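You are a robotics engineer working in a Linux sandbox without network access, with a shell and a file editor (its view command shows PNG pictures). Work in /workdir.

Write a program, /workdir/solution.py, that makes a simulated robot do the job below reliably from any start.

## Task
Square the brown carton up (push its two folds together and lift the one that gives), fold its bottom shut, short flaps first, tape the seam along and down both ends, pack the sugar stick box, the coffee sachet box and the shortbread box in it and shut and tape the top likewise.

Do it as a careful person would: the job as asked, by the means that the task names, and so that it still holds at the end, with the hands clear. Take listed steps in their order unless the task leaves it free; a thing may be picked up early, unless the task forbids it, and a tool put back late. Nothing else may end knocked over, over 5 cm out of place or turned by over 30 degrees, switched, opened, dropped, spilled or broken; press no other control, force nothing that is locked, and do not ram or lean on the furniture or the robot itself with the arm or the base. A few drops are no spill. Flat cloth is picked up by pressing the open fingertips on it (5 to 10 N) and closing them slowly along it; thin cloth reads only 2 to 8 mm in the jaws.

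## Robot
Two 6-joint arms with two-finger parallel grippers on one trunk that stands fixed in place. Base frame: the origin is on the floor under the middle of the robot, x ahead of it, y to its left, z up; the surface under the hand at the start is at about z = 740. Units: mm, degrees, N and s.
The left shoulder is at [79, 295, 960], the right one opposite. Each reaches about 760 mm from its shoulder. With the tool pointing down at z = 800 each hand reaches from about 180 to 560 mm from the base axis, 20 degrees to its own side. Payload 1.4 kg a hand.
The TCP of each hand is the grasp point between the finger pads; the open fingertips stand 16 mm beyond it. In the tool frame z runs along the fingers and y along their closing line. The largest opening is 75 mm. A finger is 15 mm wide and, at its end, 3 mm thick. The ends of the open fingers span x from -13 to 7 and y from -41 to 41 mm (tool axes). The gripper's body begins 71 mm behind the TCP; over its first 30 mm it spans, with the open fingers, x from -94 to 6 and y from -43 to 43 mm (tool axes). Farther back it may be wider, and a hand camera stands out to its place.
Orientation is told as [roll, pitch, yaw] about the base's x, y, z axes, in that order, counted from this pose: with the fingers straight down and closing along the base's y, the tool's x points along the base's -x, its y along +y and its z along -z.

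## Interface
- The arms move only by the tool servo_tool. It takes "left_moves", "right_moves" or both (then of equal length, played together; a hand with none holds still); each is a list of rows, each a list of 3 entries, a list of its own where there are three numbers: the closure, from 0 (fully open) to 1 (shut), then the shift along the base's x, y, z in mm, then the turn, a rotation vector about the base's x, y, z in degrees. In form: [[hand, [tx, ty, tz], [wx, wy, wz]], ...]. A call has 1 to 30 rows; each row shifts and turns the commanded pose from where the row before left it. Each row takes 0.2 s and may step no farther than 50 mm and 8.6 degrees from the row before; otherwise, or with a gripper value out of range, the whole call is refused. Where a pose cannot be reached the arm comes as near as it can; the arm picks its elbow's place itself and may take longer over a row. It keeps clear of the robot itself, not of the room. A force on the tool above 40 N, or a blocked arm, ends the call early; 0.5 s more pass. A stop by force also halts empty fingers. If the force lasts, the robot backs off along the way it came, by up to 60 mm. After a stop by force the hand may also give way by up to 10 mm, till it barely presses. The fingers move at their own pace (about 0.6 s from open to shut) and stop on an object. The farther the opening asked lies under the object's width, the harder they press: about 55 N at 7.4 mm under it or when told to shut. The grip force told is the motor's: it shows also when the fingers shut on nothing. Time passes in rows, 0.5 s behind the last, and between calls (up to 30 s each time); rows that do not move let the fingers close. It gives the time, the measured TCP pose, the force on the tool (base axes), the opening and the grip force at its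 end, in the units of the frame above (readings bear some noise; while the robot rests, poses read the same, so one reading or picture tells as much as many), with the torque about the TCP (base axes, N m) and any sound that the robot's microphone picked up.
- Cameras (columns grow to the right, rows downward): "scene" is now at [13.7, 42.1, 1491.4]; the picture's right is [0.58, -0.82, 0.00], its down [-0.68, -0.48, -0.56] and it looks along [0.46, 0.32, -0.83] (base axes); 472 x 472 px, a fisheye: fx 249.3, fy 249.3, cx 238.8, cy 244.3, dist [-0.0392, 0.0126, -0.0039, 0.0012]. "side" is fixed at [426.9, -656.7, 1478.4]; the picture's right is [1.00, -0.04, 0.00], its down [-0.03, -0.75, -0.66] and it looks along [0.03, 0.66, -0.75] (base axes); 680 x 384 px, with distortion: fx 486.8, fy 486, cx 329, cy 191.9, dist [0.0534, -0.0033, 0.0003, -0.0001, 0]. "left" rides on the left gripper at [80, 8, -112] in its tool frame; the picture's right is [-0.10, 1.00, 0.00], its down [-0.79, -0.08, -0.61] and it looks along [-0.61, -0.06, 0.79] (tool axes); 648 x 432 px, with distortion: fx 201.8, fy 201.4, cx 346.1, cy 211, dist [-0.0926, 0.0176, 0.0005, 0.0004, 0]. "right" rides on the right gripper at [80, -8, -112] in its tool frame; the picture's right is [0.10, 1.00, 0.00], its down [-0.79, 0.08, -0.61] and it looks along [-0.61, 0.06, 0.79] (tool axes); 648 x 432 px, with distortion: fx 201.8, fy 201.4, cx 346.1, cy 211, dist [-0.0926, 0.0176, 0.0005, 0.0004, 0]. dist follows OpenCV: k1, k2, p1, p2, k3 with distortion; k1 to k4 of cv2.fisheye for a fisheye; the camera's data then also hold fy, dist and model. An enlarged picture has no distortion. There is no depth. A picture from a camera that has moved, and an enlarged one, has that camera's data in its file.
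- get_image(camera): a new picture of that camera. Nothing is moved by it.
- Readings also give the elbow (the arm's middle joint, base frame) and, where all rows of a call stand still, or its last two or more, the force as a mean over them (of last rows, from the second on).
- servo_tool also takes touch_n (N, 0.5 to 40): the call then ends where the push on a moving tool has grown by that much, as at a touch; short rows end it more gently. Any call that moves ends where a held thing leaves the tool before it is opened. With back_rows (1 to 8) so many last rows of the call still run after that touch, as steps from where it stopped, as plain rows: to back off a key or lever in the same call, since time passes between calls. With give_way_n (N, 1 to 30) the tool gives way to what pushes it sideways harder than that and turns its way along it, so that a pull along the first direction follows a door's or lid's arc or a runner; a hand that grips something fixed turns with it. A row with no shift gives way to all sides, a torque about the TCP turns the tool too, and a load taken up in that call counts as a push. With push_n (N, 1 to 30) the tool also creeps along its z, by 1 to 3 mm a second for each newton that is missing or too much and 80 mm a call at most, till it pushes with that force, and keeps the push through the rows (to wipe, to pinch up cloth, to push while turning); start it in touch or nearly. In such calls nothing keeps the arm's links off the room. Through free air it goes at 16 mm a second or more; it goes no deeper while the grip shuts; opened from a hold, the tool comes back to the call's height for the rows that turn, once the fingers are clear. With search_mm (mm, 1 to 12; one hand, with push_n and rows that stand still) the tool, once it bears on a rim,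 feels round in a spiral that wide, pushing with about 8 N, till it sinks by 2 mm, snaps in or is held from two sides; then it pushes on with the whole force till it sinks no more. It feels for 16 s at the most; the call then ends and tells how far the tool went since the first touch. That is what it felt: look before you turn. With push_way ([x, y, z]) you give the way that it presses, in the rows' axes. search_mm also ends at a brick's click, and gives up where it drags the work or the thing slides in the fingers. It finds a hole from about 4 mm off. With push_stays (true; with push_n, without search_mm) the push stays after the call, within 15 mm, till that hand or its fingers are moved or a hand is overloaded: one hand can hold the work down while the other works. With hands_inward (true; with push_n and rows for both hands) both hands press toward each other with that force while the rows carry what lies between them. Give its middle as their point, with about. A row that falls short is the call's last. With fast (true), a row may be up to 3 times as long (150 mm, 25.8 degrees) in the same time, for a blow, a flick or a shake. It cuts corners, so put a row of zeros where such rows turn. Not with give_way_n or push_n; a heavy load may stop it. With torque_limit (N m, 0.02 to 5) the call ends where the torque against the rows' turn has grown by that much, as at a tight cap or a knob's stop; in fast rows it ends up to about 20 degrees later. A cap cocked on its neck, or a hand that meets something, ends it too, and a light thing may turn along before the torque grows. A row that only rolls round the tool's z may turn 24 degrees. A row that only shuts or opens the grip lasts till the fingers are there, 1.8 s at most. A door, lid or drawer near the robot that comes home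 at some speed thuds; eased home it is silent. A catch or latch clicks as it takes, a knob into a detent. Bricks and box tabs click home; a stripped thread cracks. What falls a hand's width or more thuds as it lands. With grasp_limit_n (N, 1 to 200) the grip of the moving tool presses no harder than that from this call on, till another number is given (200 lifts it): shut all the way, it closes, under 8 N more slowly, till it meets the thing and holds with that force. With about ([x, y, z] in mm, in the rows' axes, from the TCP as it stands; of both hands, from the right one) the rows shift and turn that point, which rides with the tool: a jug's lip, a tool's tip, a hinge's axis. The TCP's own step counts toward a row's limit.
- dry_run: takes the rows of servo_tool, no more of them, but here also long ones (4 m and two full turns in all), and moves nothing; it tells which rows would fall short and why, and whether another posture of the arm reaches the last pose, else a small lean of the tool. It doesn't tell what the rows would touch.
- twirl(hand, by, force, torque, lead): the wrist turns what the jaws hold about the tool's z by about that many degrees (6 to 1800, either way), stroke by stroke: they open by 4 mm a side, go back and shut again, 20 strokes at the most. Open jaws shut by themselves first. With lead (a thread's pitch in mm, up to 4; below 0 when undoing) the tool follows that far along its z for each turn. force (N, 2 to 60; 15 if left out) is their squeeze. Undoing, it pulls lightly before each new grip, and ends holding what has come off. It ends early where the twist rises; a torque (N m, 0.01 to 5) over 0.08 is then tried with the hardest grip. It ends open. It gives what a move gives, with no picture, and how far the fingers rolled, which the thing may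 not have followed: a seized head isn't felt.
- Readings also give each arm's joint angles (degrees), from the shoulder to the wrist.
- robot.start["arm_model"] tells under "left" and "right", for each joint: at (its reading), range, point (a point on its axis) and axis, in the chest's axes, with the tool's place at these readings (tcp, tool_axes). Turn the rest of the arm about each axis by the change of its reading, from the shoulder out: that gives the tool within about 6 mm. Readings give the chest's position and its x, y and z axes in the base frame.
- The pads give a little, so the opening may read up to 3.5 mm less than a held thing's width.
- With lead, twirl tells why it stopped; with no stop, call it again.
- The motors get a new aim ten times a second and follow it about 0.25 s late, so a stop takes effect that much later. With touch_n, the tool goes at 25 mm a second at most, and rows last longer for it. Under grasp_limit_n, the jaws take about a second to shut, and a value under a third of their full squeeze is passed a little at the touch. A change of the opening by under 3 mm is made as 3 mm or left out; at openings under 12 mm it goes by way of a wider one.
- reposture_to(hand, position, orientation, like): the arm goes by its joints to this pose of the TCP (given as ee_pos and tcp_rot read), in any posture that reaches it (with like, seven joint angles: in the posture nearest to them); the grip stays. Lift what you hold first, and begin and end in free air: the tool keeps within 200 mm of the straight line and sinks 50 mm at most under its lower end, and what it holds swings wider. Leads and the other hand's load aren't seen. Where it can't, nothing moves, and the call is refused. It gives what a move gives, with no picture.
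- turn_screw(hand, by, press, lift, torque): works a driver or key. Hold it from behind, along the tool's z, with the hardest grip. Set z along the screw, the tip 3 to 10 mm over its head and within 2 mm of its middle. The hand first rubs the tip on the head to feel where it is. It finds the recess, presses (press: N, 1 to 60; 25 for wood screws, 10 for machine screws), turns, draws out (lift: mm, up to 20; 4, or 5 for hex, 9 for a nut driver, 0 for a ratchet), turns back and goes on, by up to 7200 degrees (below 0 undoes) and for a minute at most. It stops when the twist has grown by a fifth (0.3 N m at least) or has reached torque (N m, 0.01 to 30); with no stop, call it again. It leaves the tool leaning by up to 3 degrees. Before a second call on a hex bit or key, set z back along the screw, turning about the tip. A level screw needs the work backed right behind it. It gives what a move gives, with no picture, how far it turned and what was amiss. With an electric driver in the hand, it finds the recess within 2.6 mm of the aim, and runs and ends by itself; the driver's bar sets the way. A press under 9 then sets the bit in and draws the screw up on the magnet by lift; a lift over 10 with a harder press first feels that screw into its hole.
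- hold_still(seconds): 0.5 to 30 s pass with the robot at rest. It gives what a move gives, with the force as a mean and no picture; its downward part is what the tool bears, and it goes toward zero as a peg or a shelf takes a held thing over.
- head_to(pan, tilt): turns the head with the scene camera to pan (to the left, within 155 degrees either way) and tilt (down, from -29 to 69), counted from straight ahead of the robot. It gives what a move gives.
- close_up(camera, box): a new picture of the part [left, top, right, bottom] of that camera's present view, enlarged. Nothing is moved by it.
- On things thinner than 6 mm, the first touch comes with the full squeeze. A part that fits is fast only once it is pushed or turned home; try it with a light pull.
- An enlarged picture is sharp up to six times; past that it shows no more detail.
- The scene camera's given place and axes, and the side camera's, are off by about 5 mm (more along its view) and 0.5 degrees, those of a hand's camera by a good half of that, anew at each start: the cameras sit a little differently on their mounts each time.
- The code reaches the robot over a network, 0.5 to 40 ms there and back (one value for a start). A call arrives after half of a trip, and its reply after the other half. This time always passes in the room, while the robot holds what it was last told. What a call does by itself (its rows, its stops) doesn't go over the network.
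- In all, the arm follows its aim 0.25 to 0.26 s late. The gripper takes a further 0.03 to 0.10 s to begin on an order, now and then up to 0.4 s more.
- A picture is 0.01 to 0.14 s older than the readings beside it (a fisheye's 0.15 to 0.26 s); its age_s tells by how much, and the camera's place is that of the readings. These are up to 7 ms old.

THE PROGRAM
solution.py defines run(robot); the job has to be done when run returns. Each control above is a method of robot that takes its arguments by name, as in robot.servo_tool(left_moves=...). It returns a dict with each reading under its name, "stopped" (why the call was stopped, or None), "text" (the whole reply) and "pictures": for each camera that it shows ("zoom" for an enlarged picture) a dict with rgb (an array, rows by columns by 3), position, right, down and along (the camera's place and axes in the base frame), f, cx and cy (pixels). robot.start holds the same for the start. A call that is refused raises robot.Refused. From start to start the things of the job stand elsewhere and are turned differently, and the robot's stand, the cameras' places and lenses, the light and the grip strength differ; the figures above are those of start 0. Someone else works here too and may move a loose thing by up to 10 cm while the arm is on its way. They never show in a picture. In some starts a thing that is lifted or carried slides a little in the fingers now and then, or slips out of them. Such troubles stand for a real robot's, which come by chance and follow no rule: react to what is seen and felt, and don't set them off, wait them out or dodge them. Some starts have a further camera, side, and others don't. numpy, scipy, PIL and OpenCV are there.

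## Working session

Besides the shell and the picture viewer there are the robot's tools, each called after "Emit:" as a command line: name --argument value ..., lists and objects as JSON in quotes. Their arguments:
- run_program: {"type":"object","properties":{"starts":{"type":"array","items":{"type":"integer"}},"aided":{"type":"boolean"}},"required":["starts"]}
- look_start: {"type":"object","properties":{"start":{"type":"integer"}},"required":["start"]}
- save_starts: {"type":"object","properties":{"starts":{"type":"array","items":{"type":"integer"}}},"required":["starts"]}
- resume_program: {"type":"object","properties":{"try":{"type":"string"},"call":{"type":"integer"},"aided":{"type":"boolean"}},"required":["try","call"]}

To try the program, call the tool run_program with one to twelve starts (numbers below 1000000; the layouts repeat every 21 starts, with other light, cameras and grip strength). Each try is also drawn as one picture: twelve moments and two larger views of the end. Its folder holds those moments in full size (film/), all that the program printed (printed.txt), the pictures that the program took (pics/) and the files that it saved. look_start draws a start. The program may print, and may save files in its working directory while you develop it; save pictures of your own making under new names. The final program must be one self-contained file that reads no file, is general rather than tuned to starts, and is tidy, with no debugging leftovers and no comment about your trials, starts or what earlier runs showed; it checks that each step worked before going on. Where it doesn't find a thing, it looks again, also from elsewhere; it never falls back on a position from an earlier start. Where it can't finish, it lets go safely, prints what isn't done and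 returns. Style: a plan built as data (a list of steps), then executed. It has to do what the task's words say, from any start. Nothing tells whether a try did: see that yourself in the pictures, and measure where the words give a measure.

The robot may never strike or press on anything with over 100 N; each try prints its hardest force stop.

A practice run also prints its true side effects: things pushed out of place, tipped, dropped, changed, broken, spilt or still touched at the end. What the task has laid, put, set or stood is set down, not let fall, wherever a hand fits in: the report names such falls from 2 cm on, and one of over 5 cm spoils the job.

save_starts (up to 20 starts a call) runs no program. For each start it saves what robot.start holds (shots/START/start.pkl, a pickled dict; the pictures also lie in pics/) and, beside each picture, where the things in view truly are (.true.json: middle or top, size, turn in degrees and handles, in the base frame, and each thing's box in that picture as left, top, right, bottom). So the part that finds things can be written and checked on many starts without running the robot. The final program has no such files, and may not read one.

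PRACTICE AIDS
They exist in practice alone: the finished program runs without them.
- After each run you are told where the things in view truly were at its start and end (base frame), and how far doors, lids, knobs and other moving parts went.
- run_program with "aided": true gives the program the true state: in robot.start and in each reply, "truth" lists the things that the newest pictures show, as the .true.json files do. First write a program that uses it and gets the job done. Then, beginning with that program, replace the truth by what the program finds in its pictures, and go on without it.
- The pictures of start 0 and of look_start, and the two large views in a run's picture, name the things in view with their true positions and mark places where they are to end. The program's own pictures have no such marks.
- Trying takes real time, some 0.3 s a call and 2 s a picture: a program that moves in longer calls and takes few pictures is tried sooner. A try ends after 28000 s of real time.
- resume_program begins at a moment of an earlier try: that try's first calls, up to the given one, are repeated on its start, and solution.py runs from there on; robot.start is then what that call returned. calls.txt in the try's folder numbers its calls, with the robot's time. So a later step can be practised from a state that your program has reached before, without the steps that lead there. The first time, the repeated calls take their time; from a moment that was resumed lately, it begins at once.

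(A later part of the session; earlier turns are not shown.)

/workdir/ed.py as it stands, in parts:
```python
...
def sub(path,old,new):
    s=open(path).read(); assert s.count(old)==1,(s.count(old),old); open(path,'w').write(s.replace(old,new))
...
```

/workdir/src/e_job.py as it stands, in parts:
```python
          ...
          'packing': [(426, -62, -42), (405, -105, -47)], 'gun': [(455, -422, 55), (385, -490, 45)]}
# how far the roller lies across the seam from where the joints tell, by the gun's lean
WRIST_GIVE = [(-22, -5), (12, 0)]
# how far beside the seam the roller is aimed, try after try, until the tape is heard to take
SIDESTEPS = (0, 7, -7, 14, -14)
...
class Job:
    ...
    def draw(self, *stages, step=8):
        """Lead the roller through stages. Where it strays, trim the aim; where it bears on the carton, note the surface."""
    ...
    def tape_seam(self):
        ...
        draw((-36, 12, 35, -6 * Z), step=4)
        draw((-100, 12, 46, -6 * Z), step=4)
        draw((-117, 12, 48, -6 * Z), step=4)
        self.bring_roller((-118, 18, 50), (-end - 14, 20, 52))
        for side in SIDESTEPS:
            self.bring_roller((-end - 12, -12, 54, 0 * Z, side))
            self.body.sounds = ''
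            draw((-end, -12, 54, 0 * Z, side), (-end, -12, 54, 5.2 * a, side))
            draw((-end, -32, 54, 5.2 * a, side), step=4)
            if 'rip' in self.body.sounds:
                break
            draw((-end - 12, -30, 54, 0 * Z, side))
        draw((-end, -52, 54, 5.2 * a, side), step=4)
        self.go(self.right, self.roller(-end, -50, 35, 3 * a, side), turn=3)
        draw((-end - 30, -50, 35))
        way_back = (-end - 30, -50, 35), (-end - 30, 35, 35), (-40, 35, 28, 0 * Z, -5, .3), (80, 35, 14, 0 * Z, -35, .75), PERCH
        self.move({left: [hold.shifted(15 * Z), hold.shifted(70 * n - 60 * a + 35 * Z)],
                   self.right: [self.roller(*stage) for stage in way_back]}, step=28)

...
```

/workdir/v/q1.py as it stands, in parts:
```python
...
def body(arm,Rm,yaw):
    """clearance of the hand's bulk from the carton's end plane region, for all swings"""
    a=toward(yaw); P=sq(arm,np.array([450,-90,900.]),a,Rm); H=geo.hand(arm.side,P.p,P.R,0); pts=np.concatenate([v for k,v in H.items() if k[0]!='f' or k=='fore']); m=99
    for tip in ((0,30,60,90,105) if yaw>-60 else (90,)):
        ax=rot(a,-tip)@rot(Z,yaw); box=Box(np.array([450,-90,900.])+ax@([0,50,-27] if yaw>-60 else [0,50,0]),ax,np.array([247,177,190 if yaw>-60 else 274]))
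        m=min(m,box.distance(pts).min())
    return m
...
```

```bash
cd /workdir && cp src/e_job.py v/e_job_172.py && python3 - <<'E'
from ed import *
sub(J, """        draw((-end, -52, 54, 5.2 * a, side), step=4)
""", """        self.body.sounds = ''  #D
        draw((-end, -52, 54, 5.2 * a, side), step=4)
        for depth, aside in ((-58, 0), (-64, 0), (-52, 0), (-40, -7), (-56, -7)):  #D
            if 'rip' not in self.body.sounds: draw((-end, depth, 54, 5.2 * a, side + aside), step=4)  #D
""")
E
python3 build.py dev v=tape_seam upto=17 retry=0 look=1; grep -h " rol\[" runs/*/log.txt 2>/dev/null | wc -l; for d in $(grep -l " true\[" runs/*/log.txt | tail -8); do echo $d; grep " rol\[" $d/log.txt | grep -B4 "snap" | tail -5 | sed 's/l90 r90 f90 b90?*//; s/(.*yaw -[0-9]* *//' | cut -c1-150; done
```

```text
696
runs/121_start3/log.txt
runs/163_start101/log.txt
runs/164_start103/log.txt
runs/164_start105/log.txt
runs/164_start107/log.txt
runs/164_start108/log.txt
runs/164_start110/log.txt
runs/164_start122/log.txtgrep: runs/121_start3/log.txt/log.txt: Not a directory
grep: runs/163_start101/log.txt/log.txt: Not a directory
grep: runs/164_start103/log.txt/log.txt: Not a directory
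grep: runs/164_start105/log.txt/log.txt: Not a directory
grep: runs/164_start107/log.txt/log.txt: Not a directory
grep: runs/164_start108/log.txt/log.txt: Not a directory
grep: runs/164_start110/log.txt/log.txt: Not a directory
grep: runs/164_start122/log.txt/log.txt: Not a directory
```

Emit:
run_program --starts '[118,156,120,164]' --aided true

```text
start 118: the program ran to its end; ended at 643 s after 355 calls; force stops 0; side effects: none; picture: runs/174_start118/film.png
truly, at the start (base frame, mm): brown carton middle [395.0, -65.0, 742.0], turned -90.0 degrees; sugar stick box middle [281.0, 173.0, 758.0], turned -131.0 degrees; brown carton inside top [350.0, -65.0, 828.0], turned -90.0 degrees; coffee sachet box middle [392.0, 293.0, 760.0], turned -173.0 degrees; shortbread box middle [590.0, 183.0, 757.0], turned -11.0 degrees; brown carton front bottom flap middle [301.0, -65.0, 742.0], turned to 0.0 degrees (shut 90.0, open 0.0); brown carton left bottom flap middle [305.0, -30.0, 749.0], turned to 0.0 degrees (shut 90.0, open 0.0); brown carton left wall middle [395.0, -30.0, 749.0], turned to 2.0 degrees (shut 90.0, open 0.0); brown carton back bottom flap middle [301.0, -235.0, 752.0], turned to 0.0 degrees (shut 90.0, open 0.0); brown carton back wall middle [395.0, -235.0, 752.0], turned to 178.0 degrees (shut 90.0, open 0.0); brown carton right bottom flap middle [305.0, -270.0, 745.0], turned to -0.0 degrees (shut 90.0, open 0.0); brown carton left top flap middle [485.0, -30.0, 749.0], turned to 0.0 degrees (shut 90.0, open 0.0); brown carton front top flap middle [489.0, -65.0, 742.0], turned to 0.0 degrees (shut 90.0, open 0.0); brown carton right wall middle [395.0, -270.0, 745.0], turned to 2.0 degrees (shut 90.0, open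 0.0); brown carton back top flap middle [489.0, -235.0, 752.0], turned to 0.0 degrees (shut 90.0, open 0.0); brown carton right top flap middle [485.0, -270.0, 745.0], turned to -0.0 degrees (shut 90.0, open 0.0)
truly, at the end (base frame, mm): brown carton middle [390.0, -161.0, 876.0], turned -35.0 degrees; sugar stick box middle [281.0, 173.0, 758.0], turned -131.0 degrees; brown carton inside top [439.0, -90.0, 921.0], turned -35.0 degrees; coffee sachet box middle [392.0, 293.0, 760.0], turned -173.0 degrees; shortbread box middle [590.0, 183.0, 757.0], turned -11.0 degrees; red tape gun middle [461.0, -421.0, 769.0], turned 54.0 degrees; brown carton front bottom flap middle [414.0, -126.0, 927.0], turned to 90.2 degrees (shut 90.0, open 0.0); brown carton front top flap middle [390.0, -160.0, 783.0], turned to 1.5 degrees (shut 90.0, open 0.0)
truly, parts that move: brown carton front bottom flap turns from 90 (shut) to 0 (open) degrees: 0 at the start, -0.5 to 90.3 on the way, 90.2 at the end; brown carton left bottom flap turns from 90 (shut) to 0 (open) degrees: 0 at the start, 0 to 141.4 on the way, 89.9 at the end; brown carton left wall turns from 90 (shut) to 0 (open) degrees: 2 at the start, 2 to 135 on the way, 88.2 at the end; brown carton back bottom flap turns from 90 (shut) to 0 (open) degrees: 0 at the start, -2.9 to 90.3 on the way, 90.2 at the end; brown carton back wall turns from 90 (shut) to 0 (open) degrees: 178 at the start, 45 to 178 on the way, 91.8 at the end; brown carton right bottom flap turns from 90 (shut) to 0 (open) degrees: -0 at the start, -0 to 99.3 on the way, 89.9 at the end; brown carton left top flap turns from 90 (shut) to 0 (open) degrees: 0 at the start, 0 to 0 on the way, -0 at the end; brown carton front top flap turns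 from 90 (shut) to 0 (open) degrees: 0 at the start, 0 to 3.4 on the way, 1.5 at the end
0 troubles | 16 #354 t=643 see that the bottom is taped: (441,- | stops 0

start 156: the program ran to its end; ended at 757 s after 411 calls; force stops 0; side effects: none; picture: runs/174_start156/film.png
truly, at the start (base frame, mm): brown carton middle [349.0, -172.0, 742.0], turned -77.0 degrees; sugar stick box middle [351.0, 130.0, 758.0], turned 121.0 degrees; brown carton inside top [305.0, -182.0, 828.0], turned -77.0 degrees; coffee sachet box middle [514.0, 32.0, 760.0], turned 95.0 degrees; shortbread box middle [654.0, 10.0, 757.0], turned -157.0 degrees; brown carton back wall middle [386.0, -338.0, 752.0], turned to 178.0 degrees (shut 90.0, open 0.0); brown carton back top flap middle [478.0, -317.0, 752.0], turned to 0.0 degrees (shut 90.0, open 0.0); brown carton right wall middle [394.0, -372.0, 745.0], turned to 2.0 degrees (shut 90.0, open 0.0); brown carton back bottom flap middle [294.0, -358.0, 752.0], turned to 0.0 degrees (shut 90.0, open 0.0); brown carton right top flap middle [481.0, -353.0, 745.0], turned to -0.0 degrees (shut 90.0, open 0.0); brown carton right bottom flap middle [306.0, -392.0, 745.0], turned to -0.0 degrees (shut 90.0, open 0.0); brown carton left wall middle [341.0, -138.0, 749.0], turned to 2.0 degrees (shut 90.0, open 0.0); brown carton front top flap middle [440.0, -152.0, 742.0], turned to 0.0 degrees (shut 90.0, open 0.0); brown carton front bottom flap middle [257.0, -193.0, 742.0], turned to 0.0 degrees (shut 90.0, open 0.0); brown carton left top flap middle [429.0, -118.0, 749.0], turned to 0.0 degrees (shut 90.0, open 0.0); brown carton left bottom flap middle [253.0, -158.0, 749.0], turned to 0.0 degrees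 (shut 90.0, open 0.0)
truly, at the end (base frame, mm): brown carton middle [390.0, -170.0, 876.0], turned -34.0 degrees; sugar stick box middle [340.0, 179.0, 758.0], turned -135.0 degrees; brown carton inside top [439.0, -98.0, 921.0], turned -34.0 degrees; coffee sachet box middle [519.0, 199.0, 760.0], turned -180.0 degrees; shortbread box middle [590.0, 98.0, 757.0], turned 180.0 degrees; red tape gun middle [459.0, -427.0, 769.0], turned 54.0 degrees; brown carton front bottom flap middle [415.0, -134.0, 927.0], turned to 90.2 degrees (shut 90.0, open 0.0); brown carton front top flap middle [391.0, -169.0, 783.0], turned to 1.2 degrees (shut 90.0, open 0.0)
truly, parts that move: brown carton back wall turns from 90 (shut) to 0 (open) degrees: 178 at the start, 45 to 178 on the way, 92.2 at the end; brown carton back top flap turns from 90 (shut) to 0 (open) degrees: 0 at the start, -0.9 to 3.3 on the way, 0.1 at the end; brown carton right wall turns from 90 (shut) to 0 (open) degrees: 2 at the start, 2 to 135 on the way, 87.8 at the end; brown carton back bottom flap turns from 90 (shut) to 0 (open) degrees: 0 at the start, -2.7 to 90.3 on the way, 90.2 at the end; brown carton right top flap turns from 90 (shut) to 0 (open) degrees: -0 at the start, -0 to -0 on the way, -0 at the end; brown carton right bottom flap turns from 90 (shut) to 0 (open) degrees: -0 at the start, -0 to 97.6 on the way, 89.9 at the end; brown carton left wall turns from 90 (shut) to 0 (open) degrees: 2 at the start, 2 to 135 on the way, 87.8 at the end; brown carton front top flap turns from 90 (shut) to 0 (open) degrees: 0 at the start, -1.6 to 4.4 on the way, 1.2 at the end
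0 troubles | 16 #410 t=757 see that the bottom is taped: (442,- | stops 0

start 120: the program ran to its end; ended at 685 s after 376 calls; force stops 0; side effects: none; picture: runs/174_start120/film.png
truly, at the start (base frame, mm): brown carton middle [445.0, -126.0, 742.0], turned -67.0 degrees; sugar stick box middle [386.0, 101.0, 758.0], turned -63.0 degrees; brown carton inside top [404.0, -143.0, 828.0], turned -67.0 degrees; coffee sachet box middle [429.0, 273.0, 760.0], turned 167.0 degrees; shortbread box middle [605.0, 224.0, 757.0], turned 104.0 degrees; brown carton front bottom flap middle [359.0, -163.0, 742.0], turned to 0.0 degrees (shut 90.0, open 0.0); brown carton left bottom flap middle [349.0, -129.0, 749.0], turned to 0.0 degrees (shut 90.0, open 0.0); brown carton left wall middle [431.0, -94.0, 749.0], turned to 2.0 degrees (shut 90.0, open 0.0); brown carton back bottom flap middle [426.0, -319.0, 752.0], turned to 0.0 degrees (shut 90.0, open 0.0); brown carton back wall middle [512.0, -282.0, 752.0], turned to 178.0 degrees (shut 90.0, open 0.0); brown carton right bottom flap middle [443.0, -350.0, 745.0], turned to -0.0 degrees (shut 90.0, open 0.0); brown carton left top flap middle [514.0, -58.0, 749.0], turned to 0.0 degrees (shut 90.0, open 0.0); brown carton right wall middle [526.0, -314.0, 745.0], turned to 2.0 degrees (shut 90.0, open 0.0); brown carton front top flap middle [531.0, -89.0, 742.0], turned to 0.0 degrees (shut 90.0, open 0.0); brown carton back top flap middle [598.0, -245.0, 752.0], turned to 0.0 degrees (shut 90.0, open 0.0); brown carton right top flap middle [609.0, -279.0, 745.0], turned to -0.0 degrees (shut 90.0, open 0.0)
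truly, at the end (base frame, mm): brown carton middle [391.0, -162.0, 876.0], turned -35.0 degrees; sugar stick box middle [512.0, 148.0, 758.0], turned -45.0 degrees; brown carton inside top [441.0, -91.0, 921.0], turned -35.0 degrees; coffee sachet box middle [429.0, 273.0, 760.0], turned 167.0 degrees; shortbread box middle [584.0, 225.0, 757.0], turned 135.0 degrees; red tape gun middle [470.0, -428.0, 769.0], turned 58.0 degrees; brown carton front bottom flap middle [416.0, -126.0, 927.0], turned to 90.2 degrees (shut 90.0, open 0.0); brown carton front top flap middle [392.0, -161.0, 783.0], turned to 1.0 degrees (shut 90.0, open 0.0)
truly, parts that move: brown carton front bottom flap turns from 90 (shut) to 0 (open) degrees: 0 at the start, -0.5 to 90.3 on the way, 90.2 at the end; brown carton left bottom flap turns from 90 (shut) to 0 (open) degrees: 0 at the start, 0 to 143.4 on the way, 89.9 at the end; brown carton left wall turns from 90 (shut) to 0 (open) degrees: 2 at the start, 2 to 135 on the way, 87.7 at the end; brown carton back bottom flap turns from 90 (shut) to 0 (open) degrees: 0 at the start, -3.2 to 90.3 on the way, 90.2 at the end; brown carton back wall turns from 90 (shut) to 0 (open) degrees: 178 at the start, 45 to 178 on the way, 92.3 at the end; brown carton right bottom flap turns from 90 (shut) to 0 (open) degrees: -0 at the start, -0 to 96.3 on the way, 89.9 at the end; brown carton left top flap turns from 90 (shut) to 0 (open) degrees: 0 at the start, 0 to 0 on the way, -0 at the end; brown carton right wall turns from 90 (shut) to 0 (open) degrees: 2 at the start, 2 to 135 on the way, 87.7 at the end
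0 troubles | 16 #375 t=685 see that the bottom is taped: (444,- | stops 0

start 164: the program ran to its end; ended at 632 s after 353 calls; force stops 0; side effects: none; picture: runs/174_start164/film.png
truly, at the start (base frame, mm): brown carton middle [336.0, -73.0, 742.0], turned -89.0 degrees; sugar stick box middle [271.0, 160.0, 758.0], turned -99.0 degrees; brown carton inside top [291.0, -74.0, 828.0], turned -89.0 degrees; coffee sachet box middle [377.0, 213.0, 760.0], turned 115.0 degrees; shortbread box middle [530.0, 180.0, 757.0], turned -92.0 degrees; brown carton left wall middle [335.0, -38.0, 749.0], turned to 2.0 degrees (shut 90.0, open 0.0); brown carton left bottom flap middle [245.0, -40.0, 749.0], turned to 0.0 degrees (shut 90.0, open 0.0); brown carton front bottom flap middle [242.0, -75.0, 742.0], turned to 0.0 degrees (shut 90.0, open 0.0); brown carton left top flap middle [425.0, -37.0, 749.0], turned to 0.0 degrees (shut 90.0, open 0.0); brown carton front top flap middle [430.0, -72.0, 742.0], turned to 0.0 degrees (shut 90.0, open 0.0); brown carton back wall middle [338.0, -243.0, 752.0], turned to 178.0 degrees (shut 90.0, open 0.0); brown carton back bottom flap middle [245.0, -245.0, 752.0], turned to 0.0 degrees (shut 90.0, open 0.0); brown carton back top flap middle [432.0, -242.0, 752.0], turned to 0.0 degrees (shut 90.0, open 0.0); brown carton right wall middle [339.0, -278.0, 745.0], turned to 2.0 degrees (shut 90.0, open 0.0); brown carton right bottom flap middle [249.0, -280.0, 745.0], turned to -0.0 degrees (shut 90.0, open 0.0); brown carton right top flap middle [429.0, -277.0, 745.0], turned to -0.0 degrees (shut 90.0, open 0.0)
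truly, at the end (base frame, mm): brown carton middle [303.0, -220.0, 876.0], turned -52.0 degrees; sugar stick box middle [271.0, 160.0, 758.0], turned -99.0 degrees; brown carton inside top [371.0, -166.0, 921.0], turned -52.0 degrees; coffee sachet box middle [377.0, 213.0, 760.0], turned 115.0 degrees; shortbread box middle [530.0, 180.0, 757.0], turned -92.0 degrees; red tape gun middle [385.0, -491.0, 769.0], turned 45.0 degrees; brown carton right wall middle [448.0, -264.0, 876.0], turned to 87.8 degrees (shut 90.0, open 0.0); brown carton right bottom flap middle [423.0, -229.0, 923.0], turned to 89.9 degrees (shut 90.0, open 0.0); brown carton front bottom flap middle [336.0, -193.0, 927.0], turned to 90.1 degrees (shut 90.0, open 0.0); brown carton front top flap middle [303.0, -219.0, 783.0], turned to 1.3 degrees (shut 90.0, open 0.0); brown carton right top flap middle [448.0, -264.0, 787.0], turned to -0.0 degrees (shut 90.0, open 0.0); brown carton back bottom flap middle [409.0, -144.0, 927.0], turned to 90.2 degrees (shut 90.0, open 0.0); brown carton left bottom flap middle [323.0, -108.0, 923.0], turned to 89.9 degrees (shut 90.0, open 0.0)
truly, parts that move: brown carton left wall turns from 90 (shut) to 0 (open) degrees: 2 at the start, 2 to 135 on the way, 87.8 at the end; brown carton left bottom flap turns from 90 (shut) to 0 (open) degrees: 0 at the start, 0 to 145.1 on the way, 89.9 at the end; brown carton front bottom flap turns from 90 (shut) to 0 (open) degrees: 0 at the start, -0.7 to 90.3 on the way, 90.1 at the end; brown carton left top flap turns from 90 (shut) to 0 (open) degrees: 0 at the start, 0 to 0 on the way, -0 at the end; brown carton front top flap turns from 90 (shut) to 0 (open) degrees: 0 at the start, -2.1 to 3.8 on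 the way, 1.3 at the end; brown carton back wall turns from 90 (shut) to 0 (open) degrees: 178 at the start, 45 to 178 on the way, 92.2 at the end; brown carton back bottom flap turns from 90 (shut) to 0 (open) degrees: 0 at the start, -3 to 90.3 on the way, 90.2 at the end; brown carton back top flap turns from 90 (shut) to 0 (open) degrees: 0 at the start, -0.5 to 3 on the way, 0.3 at the end
0 troubles | 16 #352 t=632 see that the bottom is taped: (373,- | stops 0
```

```bash
cd /workdir && cp v/final_172.py solution.py; for f in runs/174_*/log.txt; do echo $f; grep " rol\[" $f | grep -B7 "snap" | tail -8 | sed 's/l90 r90 f90 b90?*//; s/(.*yaw -[0-9]* *//; s/  */ /g' | cut -c1-130; done; for f in runs/16[34]_*/log.txt; do echo $f;  grep " true\[" $f | grep -B3 "snap" | sed 's/l90 r90 f90 b90?*//; s/(.*yaw -[0-9]* *//; s/er\[[^]]*\]//; s/  */ /g' | cut -c1-100; done
```

```text
runs/174_start118/log.txt
 321 draw er[ 1. 2. -10.] rip rol[-140. -3. -15.] true[-136. 8. -15.] turn[ 1. -3. 2.] 
 323 draw er[-2. 5. -1.] rip rol[-139. 5. -29.] true[-136. 15. -29.] turn[ 0. -2. 2.] 
 325 draw er[-1. 7. -2.] rol[-140. 4. -55.] true[-137. 14. -55.] turn[ 0. -2. 2.] 
 327 draw er[-1. 7. -1.] rol[-141. 3. -61.] true[-136. 15. -60.] turn[ 1. -2. 2.] 
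 329 draw er[-1. 7. -2.] rol[-141. 2. -68.] true[-137. 13. -68.] turn[ 1. -2. 1.] 
 331 draw er[ -0. 5. -10.] rol[-141. -2. -63.] true[-137. 7. -63.] turn[ 0. -2. 2.] 
 333 draw er[ -0. 6. -10.] rip rol[-141. -5. -45.] true[-136. 5. -45.] turn[ 0. -2. 2.] 
 335 tape_seam er[-3. 7. -7.] snap rol[-142. 1. -53.] true[-140. 9. -56.] turn[ 1. -2. 1.] 
runs/174_start120/log.txt
 342 draw er[ 1. -7. -1.] rol[-162. 10. 23.] true[-159. 10. 21.] turn[ 2. -2. -1.] 
 344 draw er[ 1. -5. -2.] rol[-160. 7. 18.] true[-157. 6. 15.] turn[ 2. -2. -1.] 
 346 draw er[ 0. -6. 3.] rol[-157. 3. -10.] true[-154. 4. -12.] turn[ 3. -2. -1.] 
 348 draw er[-0. -6. 2.] rol[-157. 3. -14.] true[-154. 4. -15.] turn[ 3. -2. -1.] 
 350 draw er[ 4. -10. 1.] rip rol[-135. -1. -12.] true[-137. 1. -14.] turn[ 3. -1. -0.] 
 352 draw er[ 3. -8. 5.] rip rol[-135. 8. -31.] true[-138. 9. -35.] turn[ 2. -1. -0.] 
 354 draw er[ 1. -4. 7.] rip rol[-135. 10. -54.] true[-136. 12. -55.] turn[ 3. -1. -0.] 
 356 tape_seam er[-2. -3. 1.] snap rol[-137. 4. -58.] true[-139. 5. -60.] turn[ 2. -1. -1.] 
runs/174_start156/log.txt
 377 draw er[-1. -2. -0.] rip rol[-143. 0. -11.] true[-137. 11. -15.] turn[ 3. -1. -0.] 
 379 draw er[-3. 0. 6.] rip rol[-143. 5. -27.] true[-136. 18. -31.] turn[ 3. -1. 0.] 
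 381 draw er[-2. 1. 6.] rol[-143. 5. -51.] true[-136. 16. -55.] turn[ 2. -1. -0.] 
 383 draw er[-3. 1. 5.] rol[-144. 2. -58.] true[-135. 15. -62.] turn[ 3. -1. 0.] 
 385 draw er[-2. 1. 4.] rol[-144. 2. -64.] true[-136. 15. -68.] turn[ 3. -1. 0.] 
 387 draw er[-2. -0. -2.] rol[-143. -0. -57.] true[-135. 12. -61.] turn[ 3. -2. 0.] 
 389 draw er[-2. 1. -3.] rip rol[-143. -4. -41.] true[-135. 7. -45.] turn[ 3. -1. -0.] 
 391 tape_seam er[-5. -0. 0.] snap rol[-143. -0. -48.] true[-139. 8. -56.] turn[ 2. -1. -0.] 
runs/174_start164/log.txt
 323 draw er[1. 0. 3.] rol[-132. 4. -73.] true[-137. 0. -79.] turn[ 1. -1. -0.] 
 325 draw er[2. 1. 2.] rol[-132. 4. -79.] true[-135. 0. -83.] turn[ 1. -2. -0.] 
 327 draw er[ 1. -2. -6.] rol[-133. 2. -72.] true[-137. -3. -78.] turn[ 1. -1. -1.] 
 329 draw er[ 2. 0. -4.] rol[-132. 1. -56.] true[-137. -5. -62.] turn[ 1. -1. -1.] 
 331 draw er[0. 1. 1.] rol[-132. -2. -65.] true[-137. -6. -70.] turn[ 1. -1. -0.] 
 333 tape_seam er[-3. 3. 3.] rol[-135. 7. -60.] true[-142. 4. -64.] turn[ 1. -1. -0.] 
 335 draw er[-2. -1. -4.] rol[-160. 1. -68.] true[-161. -0. -71.] turn[ 1. -2. -1.] 
 337 tape_seam el[-0. -1. -3.] er[ -6. 1. -13.] snap rol[171. -94. 11.] true[ 169. -100. 9.] turn[-1. -1. -0.] 
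runs/163_start101/log.txt
 317 draw rol[-134. -9. -18.] true[-137. -15. -21.] turn[ 1. -1. -1.] 
 319 draw rip rol[-134. -6. -43.] true[-136. -9. -45.] turn[ 1. -1. -0.] 
 321 draw rol[-135. -6. -63.] true[-137. -10. -66.] turn[ 1. -0. -0.] 
 323 tape_seam snap rol[-136. -1. -57.] true[-141. -4. -60.] turn[ 1. -0. -1.] 
runs/164_start103/log.txt
 381 draw rol[-135. -1. -10.] true[-136. 1. -12.] turn[ 1. -1. 1.] 
 383 draw rip rol[-135. 8. -32.] true[-137. 9. -34.] turn[ 1. -1. 0.] 
 385 draw rip rol[-135. 8. -54.] true[-136. 11. -55.] turn[ 1. -1. 1.] 
 387 tape_seam snap rol[-137. 7. -58.] true[-141. 8. -61.] turn[ 1. -0. 0.] 
--
 635 draw rol[144. 1. -47.] true[152. -6. -50.] turn[-0. -1. -0.] 
 637 draw rip rol[125. 3. -37.] true[137. -4. -41.] turn[-0. -2. -0.] 
 639 draw rip rol[123. 3. -35.] true[137. -4. -40.] turn[-1. -3. -0.] 
 641 draw snap, rip rol[124. 3. -52.] true[136. -6. -55.] turn[-0. -2. 0.] 
 643 draw snap, rip rol[124. 1. -35.] true[136. -6. -39.] turn[-0. -2. -0.] 
--
 676 draw rol[-157. -1. -17.] true[-151. -1. -15.] turn[ 1. -3. -0.] 
 678 draw rip rol[-137. -8. -15.] true[-136. -6. -14.] turn[ 2. -2. 0.] 
 680 draw rip rol[-137. 5. -34.] true[-136. 6. -32.] turn[ 1. -2. -0.] 
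 682 draw rip, snap, rip rol[-138. 4. -57.] true[-137. 6. -56.] turn[ 1. -1. 0.] 
 684 tape_seam snap rol[-140. 0. -57.] true[-138. 0. -56.] turn[ 1. -2. -0.] 
runs/164_start105/log.txt
 345 draw rip rol[-138. 1. -12.] true[-136. 2. -16.] turn[ 3. -1. 0.] 
 347 draw rip rol[-138. 7. -28.] true[-137. 8. -32.] turn[ 3. -1. 0.] 
 349 draw rip rol[-139. 6. -50.] true[-138. 7. -54.] turn[ 4. -1. -0.] 
 351 tape_seam snap rol[-139. 2. -55.] true[-138. 2. -61.] turn[ 2. -1. -1.] 
--
 627 draw rol[-151. 0. -12.] true[-149. -0. -14.] turn[ 3. -2. -0.] 
 629 draw rip rol[-135. -4. -14.] true[-137. -5. -15.] turn[ 3. -1. -0.] 
 631 draw rip rol[-135. 2. -32.] true[-136. 2. -33.] turn[ 3. -1. 0.] 
 633 draw rip, snap, rip rol[-136. 1. -53.] true[-136. 1. -54.] turn[ 3. -1. 1.] 
 635 tape_seam snap rol[-137. 0. -53.] true[-140. -0. -56.] turn[ 2. -1. -1.] 
runs/164_start107/log.txt
 351 draw rip rol[-135. -4. -11.] true[-136. -9. -14.] turn[ 2. -1. -0.] 
 353 draw rip rol[-135. 6. -30.] true[-135. 0. -33.] turn[ 2. -1. -0.] 
 355 draw rip rol[-135. 8. -51.] true[-137. 2. -54.] turn[ 3. -1. -0.] 
 357 tape_seam snap rol[-137. 2. -57.] true[-140. -3. -61.] turn[ 2. -1. -0.] 
--
 624 draw rol[-154. -1. -12.] true[-149. -6. -14.] turn[ 3. -1. -1.] 
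 626 draw rip rol[-138. -3. -9.] true[-138. -7. -14.] turn[ 3. 0. -1.] 
 628 draw rip rol[-138. 4. -30.] true[-137. -1. -34.] turn[ 3. 0. -1.] 
 630 draw rip, snap, rip rol[-139. -0. -51.] true[-136. -3. -53.] turn[ 3. -1. -1.] 
 632 tape_seam snap rol[-140. -0. -53.] true[-141. -5. -57.] turn[ 2. 0. -2.] 
runs/164_start108/log.txt
 361 draw rol[-126. -7. -8.] true[-136. -12. -10.] turn[ 3. -1. -1.] 
 363 draw rip rol[-126. 6. -30.] true[-137. 1. -33.] turn[ 4. -0. -1.] 
 365 draw rip rol[-127. 5. -53.] true[-138. 0. -56.] turn[ 3. -0. -1.] 
 367 tape_seam snap rol[-129. -0. -59.] true[-139. -4. -60.] turn[ 2. -1. -1.] 
--
 593 draw rol[146. 2. -45.] true[143. -2. -53.] turn[ 0. -0. -0.] 
 595 draw rip rol[132. 2. -38.] true[135. -2. -47.] turn[ 1. -1. 0.] 
 597 draw rol[131. 3. -35.] true[135. -3. -45.] turn[ 0. -2. -0.] 
 599 draw snap, rip rol[131. 3. -46.] true[136. 0. -55.] turn[ 1. -2. -0.] 
 601 draw snap, rip rol[131. 1. -41.] true[134. -3. -49.] turn[ 1. -1. 0.] 
--
 636 draw rol[-153. -2. -16.] true[-155. -7. -17.] turn[ 3. -1. -1.] 
 638 draw rip rol[-131. -8. -14.] true[-138. -13. -15.] turn[ 3. -0. -0.] 
 640 draw rip rol[-131. 4. -34.] true[-137. -0. -36.] turn[ 4. -1. -0.] 
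 642 draw rip, snap, rip rol[-131. 2. -56.] true[-137. -2. -57.] turn[ 3. -1. -0.] 
 644 tape_seam snap rol[-135. -2. -59.] true[-140. -5. -59.] turn[ 3. -1. -1.] 
runs/164_start110/log.txt
 384 draw rip rol[-137. -3. -12.] true[-136. 6. -15.] turn[ 4. -1. -1.] 
 386 draw rip rol[-137. 4. -27.] true[-136. 13. -30.] turn[ 4. -0. -1.] 
 388 draw rip rol[-137. 4. -51.] true[-135. 12. -53.] turn[ 3. -1. -1.] 
 390 tape_seam snap rol[-137. 4. -56.] true[-139. 11. -61.] turn[ 2. 0. -1.] 
--
 663 draw rip rol[-139. -6. -12.] true[-136. -0. -17.] turn[ 2. -0. -0.] 
 665 draw rip rol[-140. -0. -28.] true[-137. 6. -32.] turn[ 2. -0. -0.] 
 667 draw rip rol[-141. 0. -48.] true[-137. 6. -51.] turn[ 2. -1. -1.] 
 669 tape_seam snap, rip, snap rol[-141. -3. -51.] true[-139. 1. -56.] turn[ 2. -0. -1.] 
runs/164_start122/log.txt
 321 draw rol[-134. 5. -64.] true[-136. 5. -67.] turn[ 2. -0. -1.] 
 323 tape_seam rol[-137. 5. -60.] true[-142. 5. -62.] turn[ 1. -0. -1.] 
 325 draw rol[-162. -3. -68.] true[-162. -1. -71.] turn[ 1. -1. -1.] 
 327 tape_seam el[-2. 0. -1.] snap rol[184. -1. 20.] true[188. -3. 16.] turn[-0. -1. -0.] 
--
 557 draw l91 r90 f90 b90 rol[143. 2. -44.] true[144. -2. -49.] turn[-0. -1. 0.] 
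 559 draw l91 r90 f90 b90 rip rol[131. 4. -39.] true[134. -1. -46.] turn[-0. -2. -0.] 
 561 draw l91 r90 f90 b90 rol[130. 4. -32.] true[134. -2. -39.] turn[-1. -2. 0.] 
 563 draw l91 r90 f90 b90 snap, rip rol[130. 3. -48.] true[136. -2. -55.] turn[-1. -2. -0.] 
 565 draw l91 r90 f90 b90 snap, rip rol[130. 1. -38.] true[135. -3. -46.] turn[-0. -2. -0.] 
--
 600 draw l91 r90 f90 b90 rol[-154. -0. -20.] true[-154. -1. -22.] turn[ 1. -2. 0.] 
 602 draw l91 r90 f90 b90 rip rol[-132. -6. -19.] true[-136. -10. -23.] turn[ 0. -1. 0.] 
 604 draw l91 r90 f90 b90 rip rol[-132. 4. -40.] true[-136. -0. -45.] turn[ 0. -1. -0.] 
 606 draw l91 r90 f90 b90 snap, rip rol[-132. 1. -61.] true[-136. -3. -67.] turn[ 0. -1. -0.] 
 608 tape_seam l91 r90 f90 b90 snap rol[-134. -1. -60.] true[-139. -2. -62.] turn[ 1. -1. -0.] 
```

```bash
cd /workdir && cp v/e_job_172.py src/e_job.py && python3 - <<'E'
from ed import *
sub(J, """            draw((-end, -32, 54, 5.2 * a, side), step=4)
            if 'rip' in self.body.sounds:
                break
            draw((-end - 12, -30, 54, 0 * Z, side))
        draw((-end, -52, 54, 5.2 * a, side), step=4)
""", """            draw((-end, -32, 54, 5.2 * a, side - DRIFT_DOWN), step=4)
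            if 'rip' in self.body.sounds:
                break
            draw((-end - 12, -30, 54, 0 * Z, side))
        for aside in SIDESTEPS[:3]:
            self.body.sounds = ''
            draw(*[(-end, height, 54, 5.2 * a, side - DRIFT_DOWN - aside) for height in (-32, -52)], step=4)
            if 'rip' in self.body.sounds:
                break
""")
sub(J, """# how far the roller lies across the seam from where the joints tell, by the gun's lean
WRIST_GIVE = [(-22, -5), (12, 0)]
""", """# how far the roller lies across the seam from where the joints tell, by the gun's lean, and how far it drifts going down the left end
WRIST_GIVE, DRIFT_DOWN = [(-22, -5), (12, 0)], 4
""")
E
python3 build.py dev v=tape_seam upto=17 retry=0 look=1; sed -n 520,550p v/final_172.py | cut -c1-170
```

```text
        """Tell a hand its aim outright: rows only add to it, and after a stop it is known but roughly."""
        arm.adrift = False
        with suppress(Trouble):
            self.stay('reposture_to', hand=arm.side, position=arm.aim.p.tolist(), like=self.reading[arm.side + '_joint angles'],
                      orientation=Rotation.from_matrix(arm.aim.R @ DOWN).as_euler('xyz', degrees=True).tolist())

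    def play(self, paths, step, turn, options):
        """Play the lists of poses in paths together; gives why it ended early, if it did, and at which pose."""
        rows, aims, stage = {arm: [] for arm in paths}, {arm: [arm.aim] for arm in paths}, []
        for i in range(max(map(len, paths.values()))):
            goals = {arm: arm.command(path[min(i, len(path) - 1)]) for arm, path in paths.items()}
            steps = {arm: (goal.p - aims[arm][-1].p, turn_between(aims[arm][-1].R, goal.R)) for arm, goal in goals.items()}
            count = int(max(max(np.linalg.norm(d) / step, np.linalg.norm(w) / turn) for d, w in steps.values())) + 1
            stage += [i] * count
            for arm, (d, w) in steps.items():
                for _ in range(count):
                    rows[arm].append([float(goals[arm].grip), (d / count).tolist(), (w / count).tolist()])
                    aims[arm].append(Pose(aims[arm][-1].p + d / count, turned(w / count) @ aims[arm][-1].R, goals[arm].grip))
        for first in range(0, len(stage), 30):
            reply = self.call('servo_tool', **{arm.side + '_moves': rows[arm][first:first + 30] for arm in paths}, **options)
            row = re.search(r'row (\d+)', reply['stopped'] or '')
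            last = min(first + (int(row[1]) if row else 30), len(stage))
            for arm in paths:
                arm.aim = aims[arm][last]
            if reply['stopped'] or 'out of reach' in reply['text']:
                for arm in self.arms if reply['stopped'] else paths:
                    self.resync(arm, arm.aim.grip)
                return reply['stopped'] or 'a pose was out of reach', stage[last - 1]
        for arm, path in paths.items():
            arm.pose = path[-1]
        return None, None
```

Emit:
run_program --starts '[118,156,101,164]' --aided true

```text
start 118: the program ran to its end; ended at 645 s after 351 calls; force stops 0; side effects: none; picture: runs/175_start118/film.png
truly, at the start (base frame, mm): brown carton middle [395.0, -65.0, 742.0], turned -90.0 degrees; sugar stick box middle [281.0, 173.0, 758.0], turned -131.0 degrees; brown carton inside top [350.0, -65.0, 828.0], turned -90.0 degrees; coffee sachet box middle [392.0, 293.0, 760.0], turned -173.0 degrees; shortbread box middle [590.0, 183.0, 757.0], turned -11.0 degrees; brown carton front bottom flap middle [301.0, -65.0, 742.0], turned to 0.0 degrees (shut 90.0, open 0.0); brown carton left bottom flap middle [305.0, -30.0, 749.0], turned to 0.0 degrees (shut 90.0, open 0.0); brown carton left wall middle [395.0, -30.0, 749.0], turned to 2.0 degrees (shut 90.0, open 0.0); brown carton back bottom flap middle [301.0, -235.0, 752.0], turned to 0.0 degrees (shut 90.0, open 0.0); brown carton back wall middle [395.0, -235.0, 752.0], turned to 178.0 degrees (shut 90.0, open 0.0); brown carton right bottom flap middle [305.0, -270.0, 745.0], turned to -0.0 degrees (shut 90.0, open 0.0); brown carton left top flap middle [485.0, -30.0, 749.0], turned to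 0.0 degrees (shut 90.0, open 0.0); brown carton front top flap middle [489.0, -65.0, 742.0], turned to 0.0 degrees (shut 90.0, open 0.0); brown carton right wall middle [395.0, -270.0, 745.0], turned to 2.0 degrees (shut 90.0, open 0.0); brown carton back top flap middle [489.0, -235.0, 752.0], turned to 0.0 degrees (shut 90.0, open 0.0); brown carton right top flap middle [485.0, -270.0, 745.0], turned to -0.0 degrees (shut 90.0, open 0.0)
truly, at the end (base frame, mm): brown carton middle [384.0, -157.0, 876.0], turned -37.0 degrees; sugar stick box middle [281.0, 173.0, 758.0], turned -131.0 degrees; brown carton inside top [436.0, -87.0, 921.0], turned -37.0 degrees; coffee sachet box middle [392.0, 293.0, 760.0], turned -173.0 degrees; shortbread box middle [590.0, 183.0, 757.0], turned -11.0 degrees; red tape gun middle [461.0, -426.0, 769.0], turned 55.0 degrees; brown carton front bottom flap middle [410.0, -122.0, 927.0], turned to 90.2 degrees (shut 90.0, open 0.0); brown carton front top flap middle [385.0, -155.0, 783.0], turned to 1.8 degrees (shut 90.0, open 0.0)
truly, parts that move: brown carton front bottom flap turns from 90 (shut) to 0 (open) degrees: 0 at the start, -0.4 to 90.3 on the way, 90.2 at the end; brown carton left bottom flap turns from 90 (shut) to 0 (open) degrees: 0 at the start, 0 to 142.6 on the way, 89.9 at the end; brown carton left wall turns from 90 (shut) to 0 (open) degrees: 2 at the start, 2 to 135 on the way, 88.5 at the end; brown carton back bottom flap turns from 90 (shut) to 0 (open) degrees: 0 at the start, -3 to 90.3 on the way, 90.2 at the end; brown carton back wall turns from 90 (shut) to 0 (open) degrees: 178 at the start, 45 to 178 on the way, 91.5 at the end; brown carton right bottom flap turns from 90 (shut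) to 0 (open) degrees: -0 at the start, -0 to 99.4 on the way, 89.9 at the end; brown carton left top flap turns from 90 (shut) to 0 (open) degrees: 0 at the start, 0 to 0 on the way, -0 at the end; brown carton front top flap turns from 90 (shut) to 0 (open) degrees: 0 at the start, 0 to 3.8 on the way, 1.8 at the end
0 troubles | 16 #350 t=645 see that the bottom is taped: (438,- | stops 0

start 156: the program ran to its end; ended at 767 s after 409 calls; force stops 0; side effects: none; picture: runs/175_start156/film.png
truly, at the start (base frame, mm): brown carton middle [349.0, -172.0, 742.0], turned -77.0 degrees; sugar stick box middle [351.0, 130.0, 758.0], turned 121.0 degrees; brown carton inside top [305.0, -182.0, 828.0], turned -77.0 degrees; coffee sachet box middle [514.0, 32.0, 760.0], turned 95.0 degrees; shortbread box middle [654.0, 10.0, 757.0], turned -157.0 degrees; brown carton back wall middle [386.0, -338.0, 752.0], turned to 178.0 degrees (shut 90.0, open 0.0); brown carton back top flap middle [478.0, -317.0, 752.0], turned to 0.0 degrees (shut 90.0, open 0.0); brown carton right wall middle [394.0, -372.0, 745.0], turned to 2.0 degrees (shut 90.0, open 0.0); brown carton back bottom flap middle [294.0, -358.0, 752.0], turned to 0.0 degrees (shut 90.0, open 0.0); brown carton right top flap middle [481.0, -353.0, 745.0], turned to -0.0 degrees (shut 90.0, open 0.0); brown carton right bottom flap middle [306.0, -392.0, 745.0], turned to -0.0 degrees (shut 90.0, open 0.0); brown carton left wall middle [341.0, -138.0, 749.0], turned to 2.0 degrees (shut 90.0, open 0.0); brown carton front top flap middle [440.0, -152.0, 742.0], turned to 0.0 degrees (shut 90.0, open 0.0); brown carton front bottom flap middle [257.0, -193.0, 742.0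], turned to 0.0 degrees (shut 90.0, open 0.0); brown carton left top flap middle [429.0, -118.0, 749.0], turned to 0.0 degrees (shut 90.0, open 0.0); brown carton left bottom flap middle [253.0, -158.0, 749.0], turned to 0.0 degrees (shut 90.0, open 0.0)
truly, at the end (base frame, mm): brown carton middle [389.0, -164.0, 876.0], turned -35.0 degrees; sugar stick box middle [340.0, 178.0, 758.0], turned -135.0 degrees; brown carton inside top [439.0, -93.0, 921.0], turned -35.0 degrees; coffee sachet box middle [615.0, 189.0, 760.0], turned -180.0 degrees; shortbread box middle [588.0, 98.0, 757.0], turned -180.0 degrees; red tape gun middle [467.0, -426.0, 769.0], turned 55.0 degrees; brown carton front bottom flap middle [414.0, -129.0, 927.0], turned to 90.1 degrees (shut 90.0, open 0.0); brown carton front top flap middle [390.0, -163.0, 783.0], turned to 1.4 degrees (shut 90.0, open 0.0)
truly, parts that move: brown carton back wall turns from 90 (shut) to 0 (open) degrees: 178 at the start, 45 to 178 on the way, 92.2 at the end; brown carton back top flap turns from 90 (shut) to 0 (open) degrees: 0 at the start, -0.1 to 1.6 on the way, 0.2 at the end; brown carton right wall turns from 90 (shut) to 0 (open) degrees: 2 at the start, 2 to 135 on the way, 87.8 at the end; brown carton back bottom flap turns from 90 (shut) to 0 (open) degrees: 0 at the start, -3.1 to 90.3 on the way, 90.2 at the end; brown carton right top flap turns from 90 (shut) to 0 (open) degrees: -0 at the start, -0 to -0 on the way, -0 at the end; brown carton right bottom flap turns from 90 (shut) to 0 (open) degrees: -0 at the start, -0 to 93.6 on the way, 89.9 at the end; brown carton left wall turns from 90 (shut) to 0 (open) degrees: 2 at the start, 2 to 135 on the way, 87.8 at the end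; brown carton front top flap turns from 90 (shut) to 0 (open) degrees: 0 at the start, -0.4 to 4.5 on the way, 1.4 at the end
0 troubles | 16 #408 t=767 see that the bottom is taped: (442,- | stops 0

start 101: the program ran to its end; ended at 639 s after 346 calls; force stops 0; side effects: none; picture: runs/175_start101/film.png
truly, at the start (base frame, mm): brown carton middle [336.0, -73.0, 742.0], turned -89.0 degrees; sugar stick box middle [271.0, 160.0, 758.0], turned -99.0 degrees; brown carton inside top [291.0, -74.0, 828.0], turned -89.0 degrees; coffee sachet box middle [377.0, 213.0, 760.0], turned 115.0 degrees; shortbread box middle [530.0, 179.0, 757.0], turned -92.0 degrees; brown carton left wall middle [335.0, -38.0, 749.0], turned to 2.0 degrees (shut 90.0, open 0.0); brown carton left bottom flap middle [245.0, -40.0, 749.0], turned to 0.0 degrees (shut 90.0, open 0.0); brown carton front bottom flap middle [242.0, -75.0, 742.0], turned to 0.0 degrees (shut 90.0, open 0.0); brown carton left top flap middle [425.0, -37.0, 749.0], turned to 0.0 degrees (shut 90.0, open 0.0); brown carton front top flap middle [429.0, -72.0, 742.0], turned to 0.0 degrees (shut 90.0, open 0.0); brown carton back wall middle [338.0, -243.0, 752.0], turned to 178.0 degrees (shut 90.0, open 0.0); brown carton back bottom flap middle [245.0, -245.0, 752.0], turned to 0.0 degrees (shut 90.0, open 0.0); brown carton back top flap middle [432.0, -242.0, 752.0], turned to 0.0 degrees (shut 90.0, open 0.0); brown carton right wall middle [339.0, -279.0, 745.0], turned to 2.0 degrees (shut 90.0, open 0.0); brown carton right bottom flap middle [249.0, -280.0, 745.0], turned to -0.0 degrees (shut 90.0, open 0.0); brown carton right top flap middle [429.0, -277.0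, 745.0], turned to -0.0 degrees (shut 90.0, open 0.0)
truly, at the end (base frame, mm): brown carton middle [288.0, -224.0, 876.0], turned -54.0 degrees; sugar stick box middle [271.0, 160.0, 758.0], turned -99.0 degrees; brown carton inside top [358.0, -174.0, 921.0], turned -54.0 degrees; coffee sachet box middle [377.0, 213.0, 760.0], turned 115.0 degrees; shortbread box middle [530.0, 179.0, 757.0], turned -92.0 degrees; red tape gun middle [384.0, -490.0, 769.0], turned 45.0 degrees; brown carton right wall middle [431.0, -276.0, 876.0], turned to 87.8 degrees (shut 90.0, open 0.0); brown carton right bottom flap middle [407.0, -240.0, 923.0], turned to 90.0 degrees (shut 90.0, open 0.0); brown carton front bottom flap middle [323.0, -199.0, 927.0], turned to 90.0 degrees (shut 90.0, open 0.0); brown carton right top flap middle [431.0, -276.0, 787.0], turned to -0.0 degrees (shut 90.0, open 0.0); brown carton front top flap middle [288.0, -224.0, 783.0], turned to 0.9 degrees (shut 90.0, open 0.0); brown carton back bottom flap middle [398.0, -154.0, 927.0], turned to 90.2 degrees (shut 90.0, open 0.0); brown carton left bottom flap middle [313.0, -113.0, 923.0], turned to 90.0 degrees (shut 90.0, open 0.0); brown carton back wall middle [433.0, -129.0, 876.0], turned to 92.2 degrees (shut 90.0, open 0.0)
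truly, parts that move: brown carton left wall turns from 90 (shut) to 0 (open) degrees: 2 at the start, 2 to 135 on the way, 87.8 at the end; brown carton left bottom flap turns from 90 (shut) to 0 (open) degrees: 0 at the start, 0 to 147 on the way, 90 at the end; brown carton front bottom flap turns from 90 (shut) to 0 (open) degrees: 0 at the start, -0.6 to 90.3 on the way, 90 at the end; brown carton left top flap turns from 90 (shut) to 0 (open) degrees: 0 at the start, 0 to 0 on the way, -0 at the end; brown carton front top flap turns from 90 (shut) to 0 (open) degrees: 0 at the start, -5.1 to 3.8 on the way, 0.9 at the end; brown carton back wall turns from 90 (shut) to 0 (open) degrees: 178 at the start, 45 to 178 on the way, 92.2 at the end; brown carton back bottom flap turns from 90 (shut) to 0 (open) degrees: 0 at the start, -3.3 to 90.3 on the way, 90.2 at the end; brown carton back top flap turns from 90 (shut) to 0 (open) degrees: 0 at the start, -0.4 to 6.9 on the way, 1.1 at the end
0 troubles | 16 #345 t=639 see that the bottom is taped: (360,- | stops 0

start 164: the program ran to its end; ended at 643 s after 347 calls; force stops 0; side effects: none; picture: runs/175_start164/film.png
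truly, at the start (base frame, mm): brown carton middle [336.0, -73.0, 742.0], turned -89.0 degrees; sugar stick box middle [271.0, 160.0, 758.0], turned -99.0 degrees; brown carton inside top [291.0, -74.0, 828.0], turned -89.0 degrees; coffee sachet box middle [377.0, 213.0, 760.0], turned 115.0 degrees; shortbread box middle [530.0, 180.0, 757.0], turned -92.0 degrees; brown carton left wall middle [335.0, -38.0, 749.0], turned to 2.0 degrees (shut 90.0, open 0.0); brown carton left bottom flap middle [245.0, -40.0, 749.0], turned to 0.0 degrees (shut 90.0, open 0.0); brown carton front bottom flap middle [242.0, -75.0, 742.0], turned to 0.0 degrees (shut 90.0, open 0.0); brown carton left top flap middle [425.0, -37.0, 749.0], turned to 0.0 degrees (shut 90.0, open 0.0); brown carton front top flap middle [430.0, -72.0, 742.0], turned to 0.0 degrees (shut 90.0, open 0.0); brown carton back wall middle [338.0, -243.0, 752.0], turned to 178.0 degrees (shut 90.0, open 0.0); brown carton back bottom flap middle [245.0, -245.0, 752.0], turned to 0.0 degrees (shut 90.0, open 0.0); brown carton back top flap middle [432.0, -242.0, 752.0], turned to 0.0 degrees (shut 90.0, open 0.0); brown carton right wall middle [339.0, -278.0, 745.0], turned to 2.0 degrees (shut 90.0, open 0.0); brown carton right bottom flap middle [249.0, -280.0, 745.0], turned to -0.0 degrees (shut 90.0, open 0.0); brown carton right top flap middle [429.0, -277.0, 745.0], turned to -0.0 degrees (shut 90.0, open 0.0)
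truly, at the end (base frame, mm): brown carton middle [290.0, -223.0, 876.0], turned -53.0 degrees; sugar stick box middle [271.0, 160.0, 758.0], turned -99.0 degrees; brown carton inside top [360.0, -171.0, 921.0], turned -53.0 degrees; coffee sachet box middle [377.0, 213.0, 760.0], turned 115.0 degrees; shortbread box middle [530.0, 180.0, 757.0], turned -92.0 degrees; red tape gun middle [384.0, -492.0, 769.0], turned 45.0 degrees; brown carton right wall middle [435.0, -272.0, 876.0], turned to 87.8 degrees (shut 90.0, open 0.0); brown carton right bottom flap middle [410.0, -236.0, 923.0], turned to 90.0 degrees (shut 90.0, open 0.0); brown carton front bottom flap middle [325.0, -197.0, 927.0], turned to 90.1 degrees (shut 90.0, open 0.0); brown carton front top flap middle [291.0, -222.0, 783.0], turned to 1.2 degrees (shut 90.0, open 0.0); brown carton right top flap middle [434.0, -272.0, 787.0], turned to -0.0 degrees (shut 90.0, open 0.0); brown carton back bottom flap middle [399.0, -150.0, 927.0], turned to 90.2 degrees (shut 90.0, open 0.0); brown carton left bottom flap middle [314.0, -111.0, 923.0], turned to 90.0 degrees (shut 90.0, open 0.0)
truly, parts that move: brown carton left wall turns from 90 (shut) to 0 (open) degrees: 2 at the start, 2 to 135 on the way, 87.8 at the end; brown carton left bottom flap turns from 90 (shut) to 0 (open) degrees: 0 at the start, 0 to 146.2 on the way, 90 at the end; brown carton front bottom flap turns from 90 (shut) to 0 (open) degrees: 0 at the start, -0.7 to 90.3 on the way, 90.1 at the end; brown carton left top flap turns from 90 (shut) to 0 (open) degrees: 0 at the start, 0 to 0 on the way, -0 at the end; brown carton front top flap turns from 90 (shut) to 0 (open) degrees: 0 at the start, -5.3 to 4.9 on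 the way, 1.2 at the end; brown carton back wall turns from 90 (shut) to 0 (open) degrees: 178 at the start, 45 to 178 on the way, 92.2 at the end; brown carton back bottom flap turns from 90 (shut) to 0 (open) degrees: 0 at the start, -2.9 to 90.3 on the way, 90.2 at the end; brown carton back top flap turns from 90 (shut) to 0 (open) degrees: 0 at the start, -0.1 to 8.5 on the way, 2.2 at the end
0 troubles | 16 #346 t=643 see that the bottom is taped: (362,- | stops 0
```

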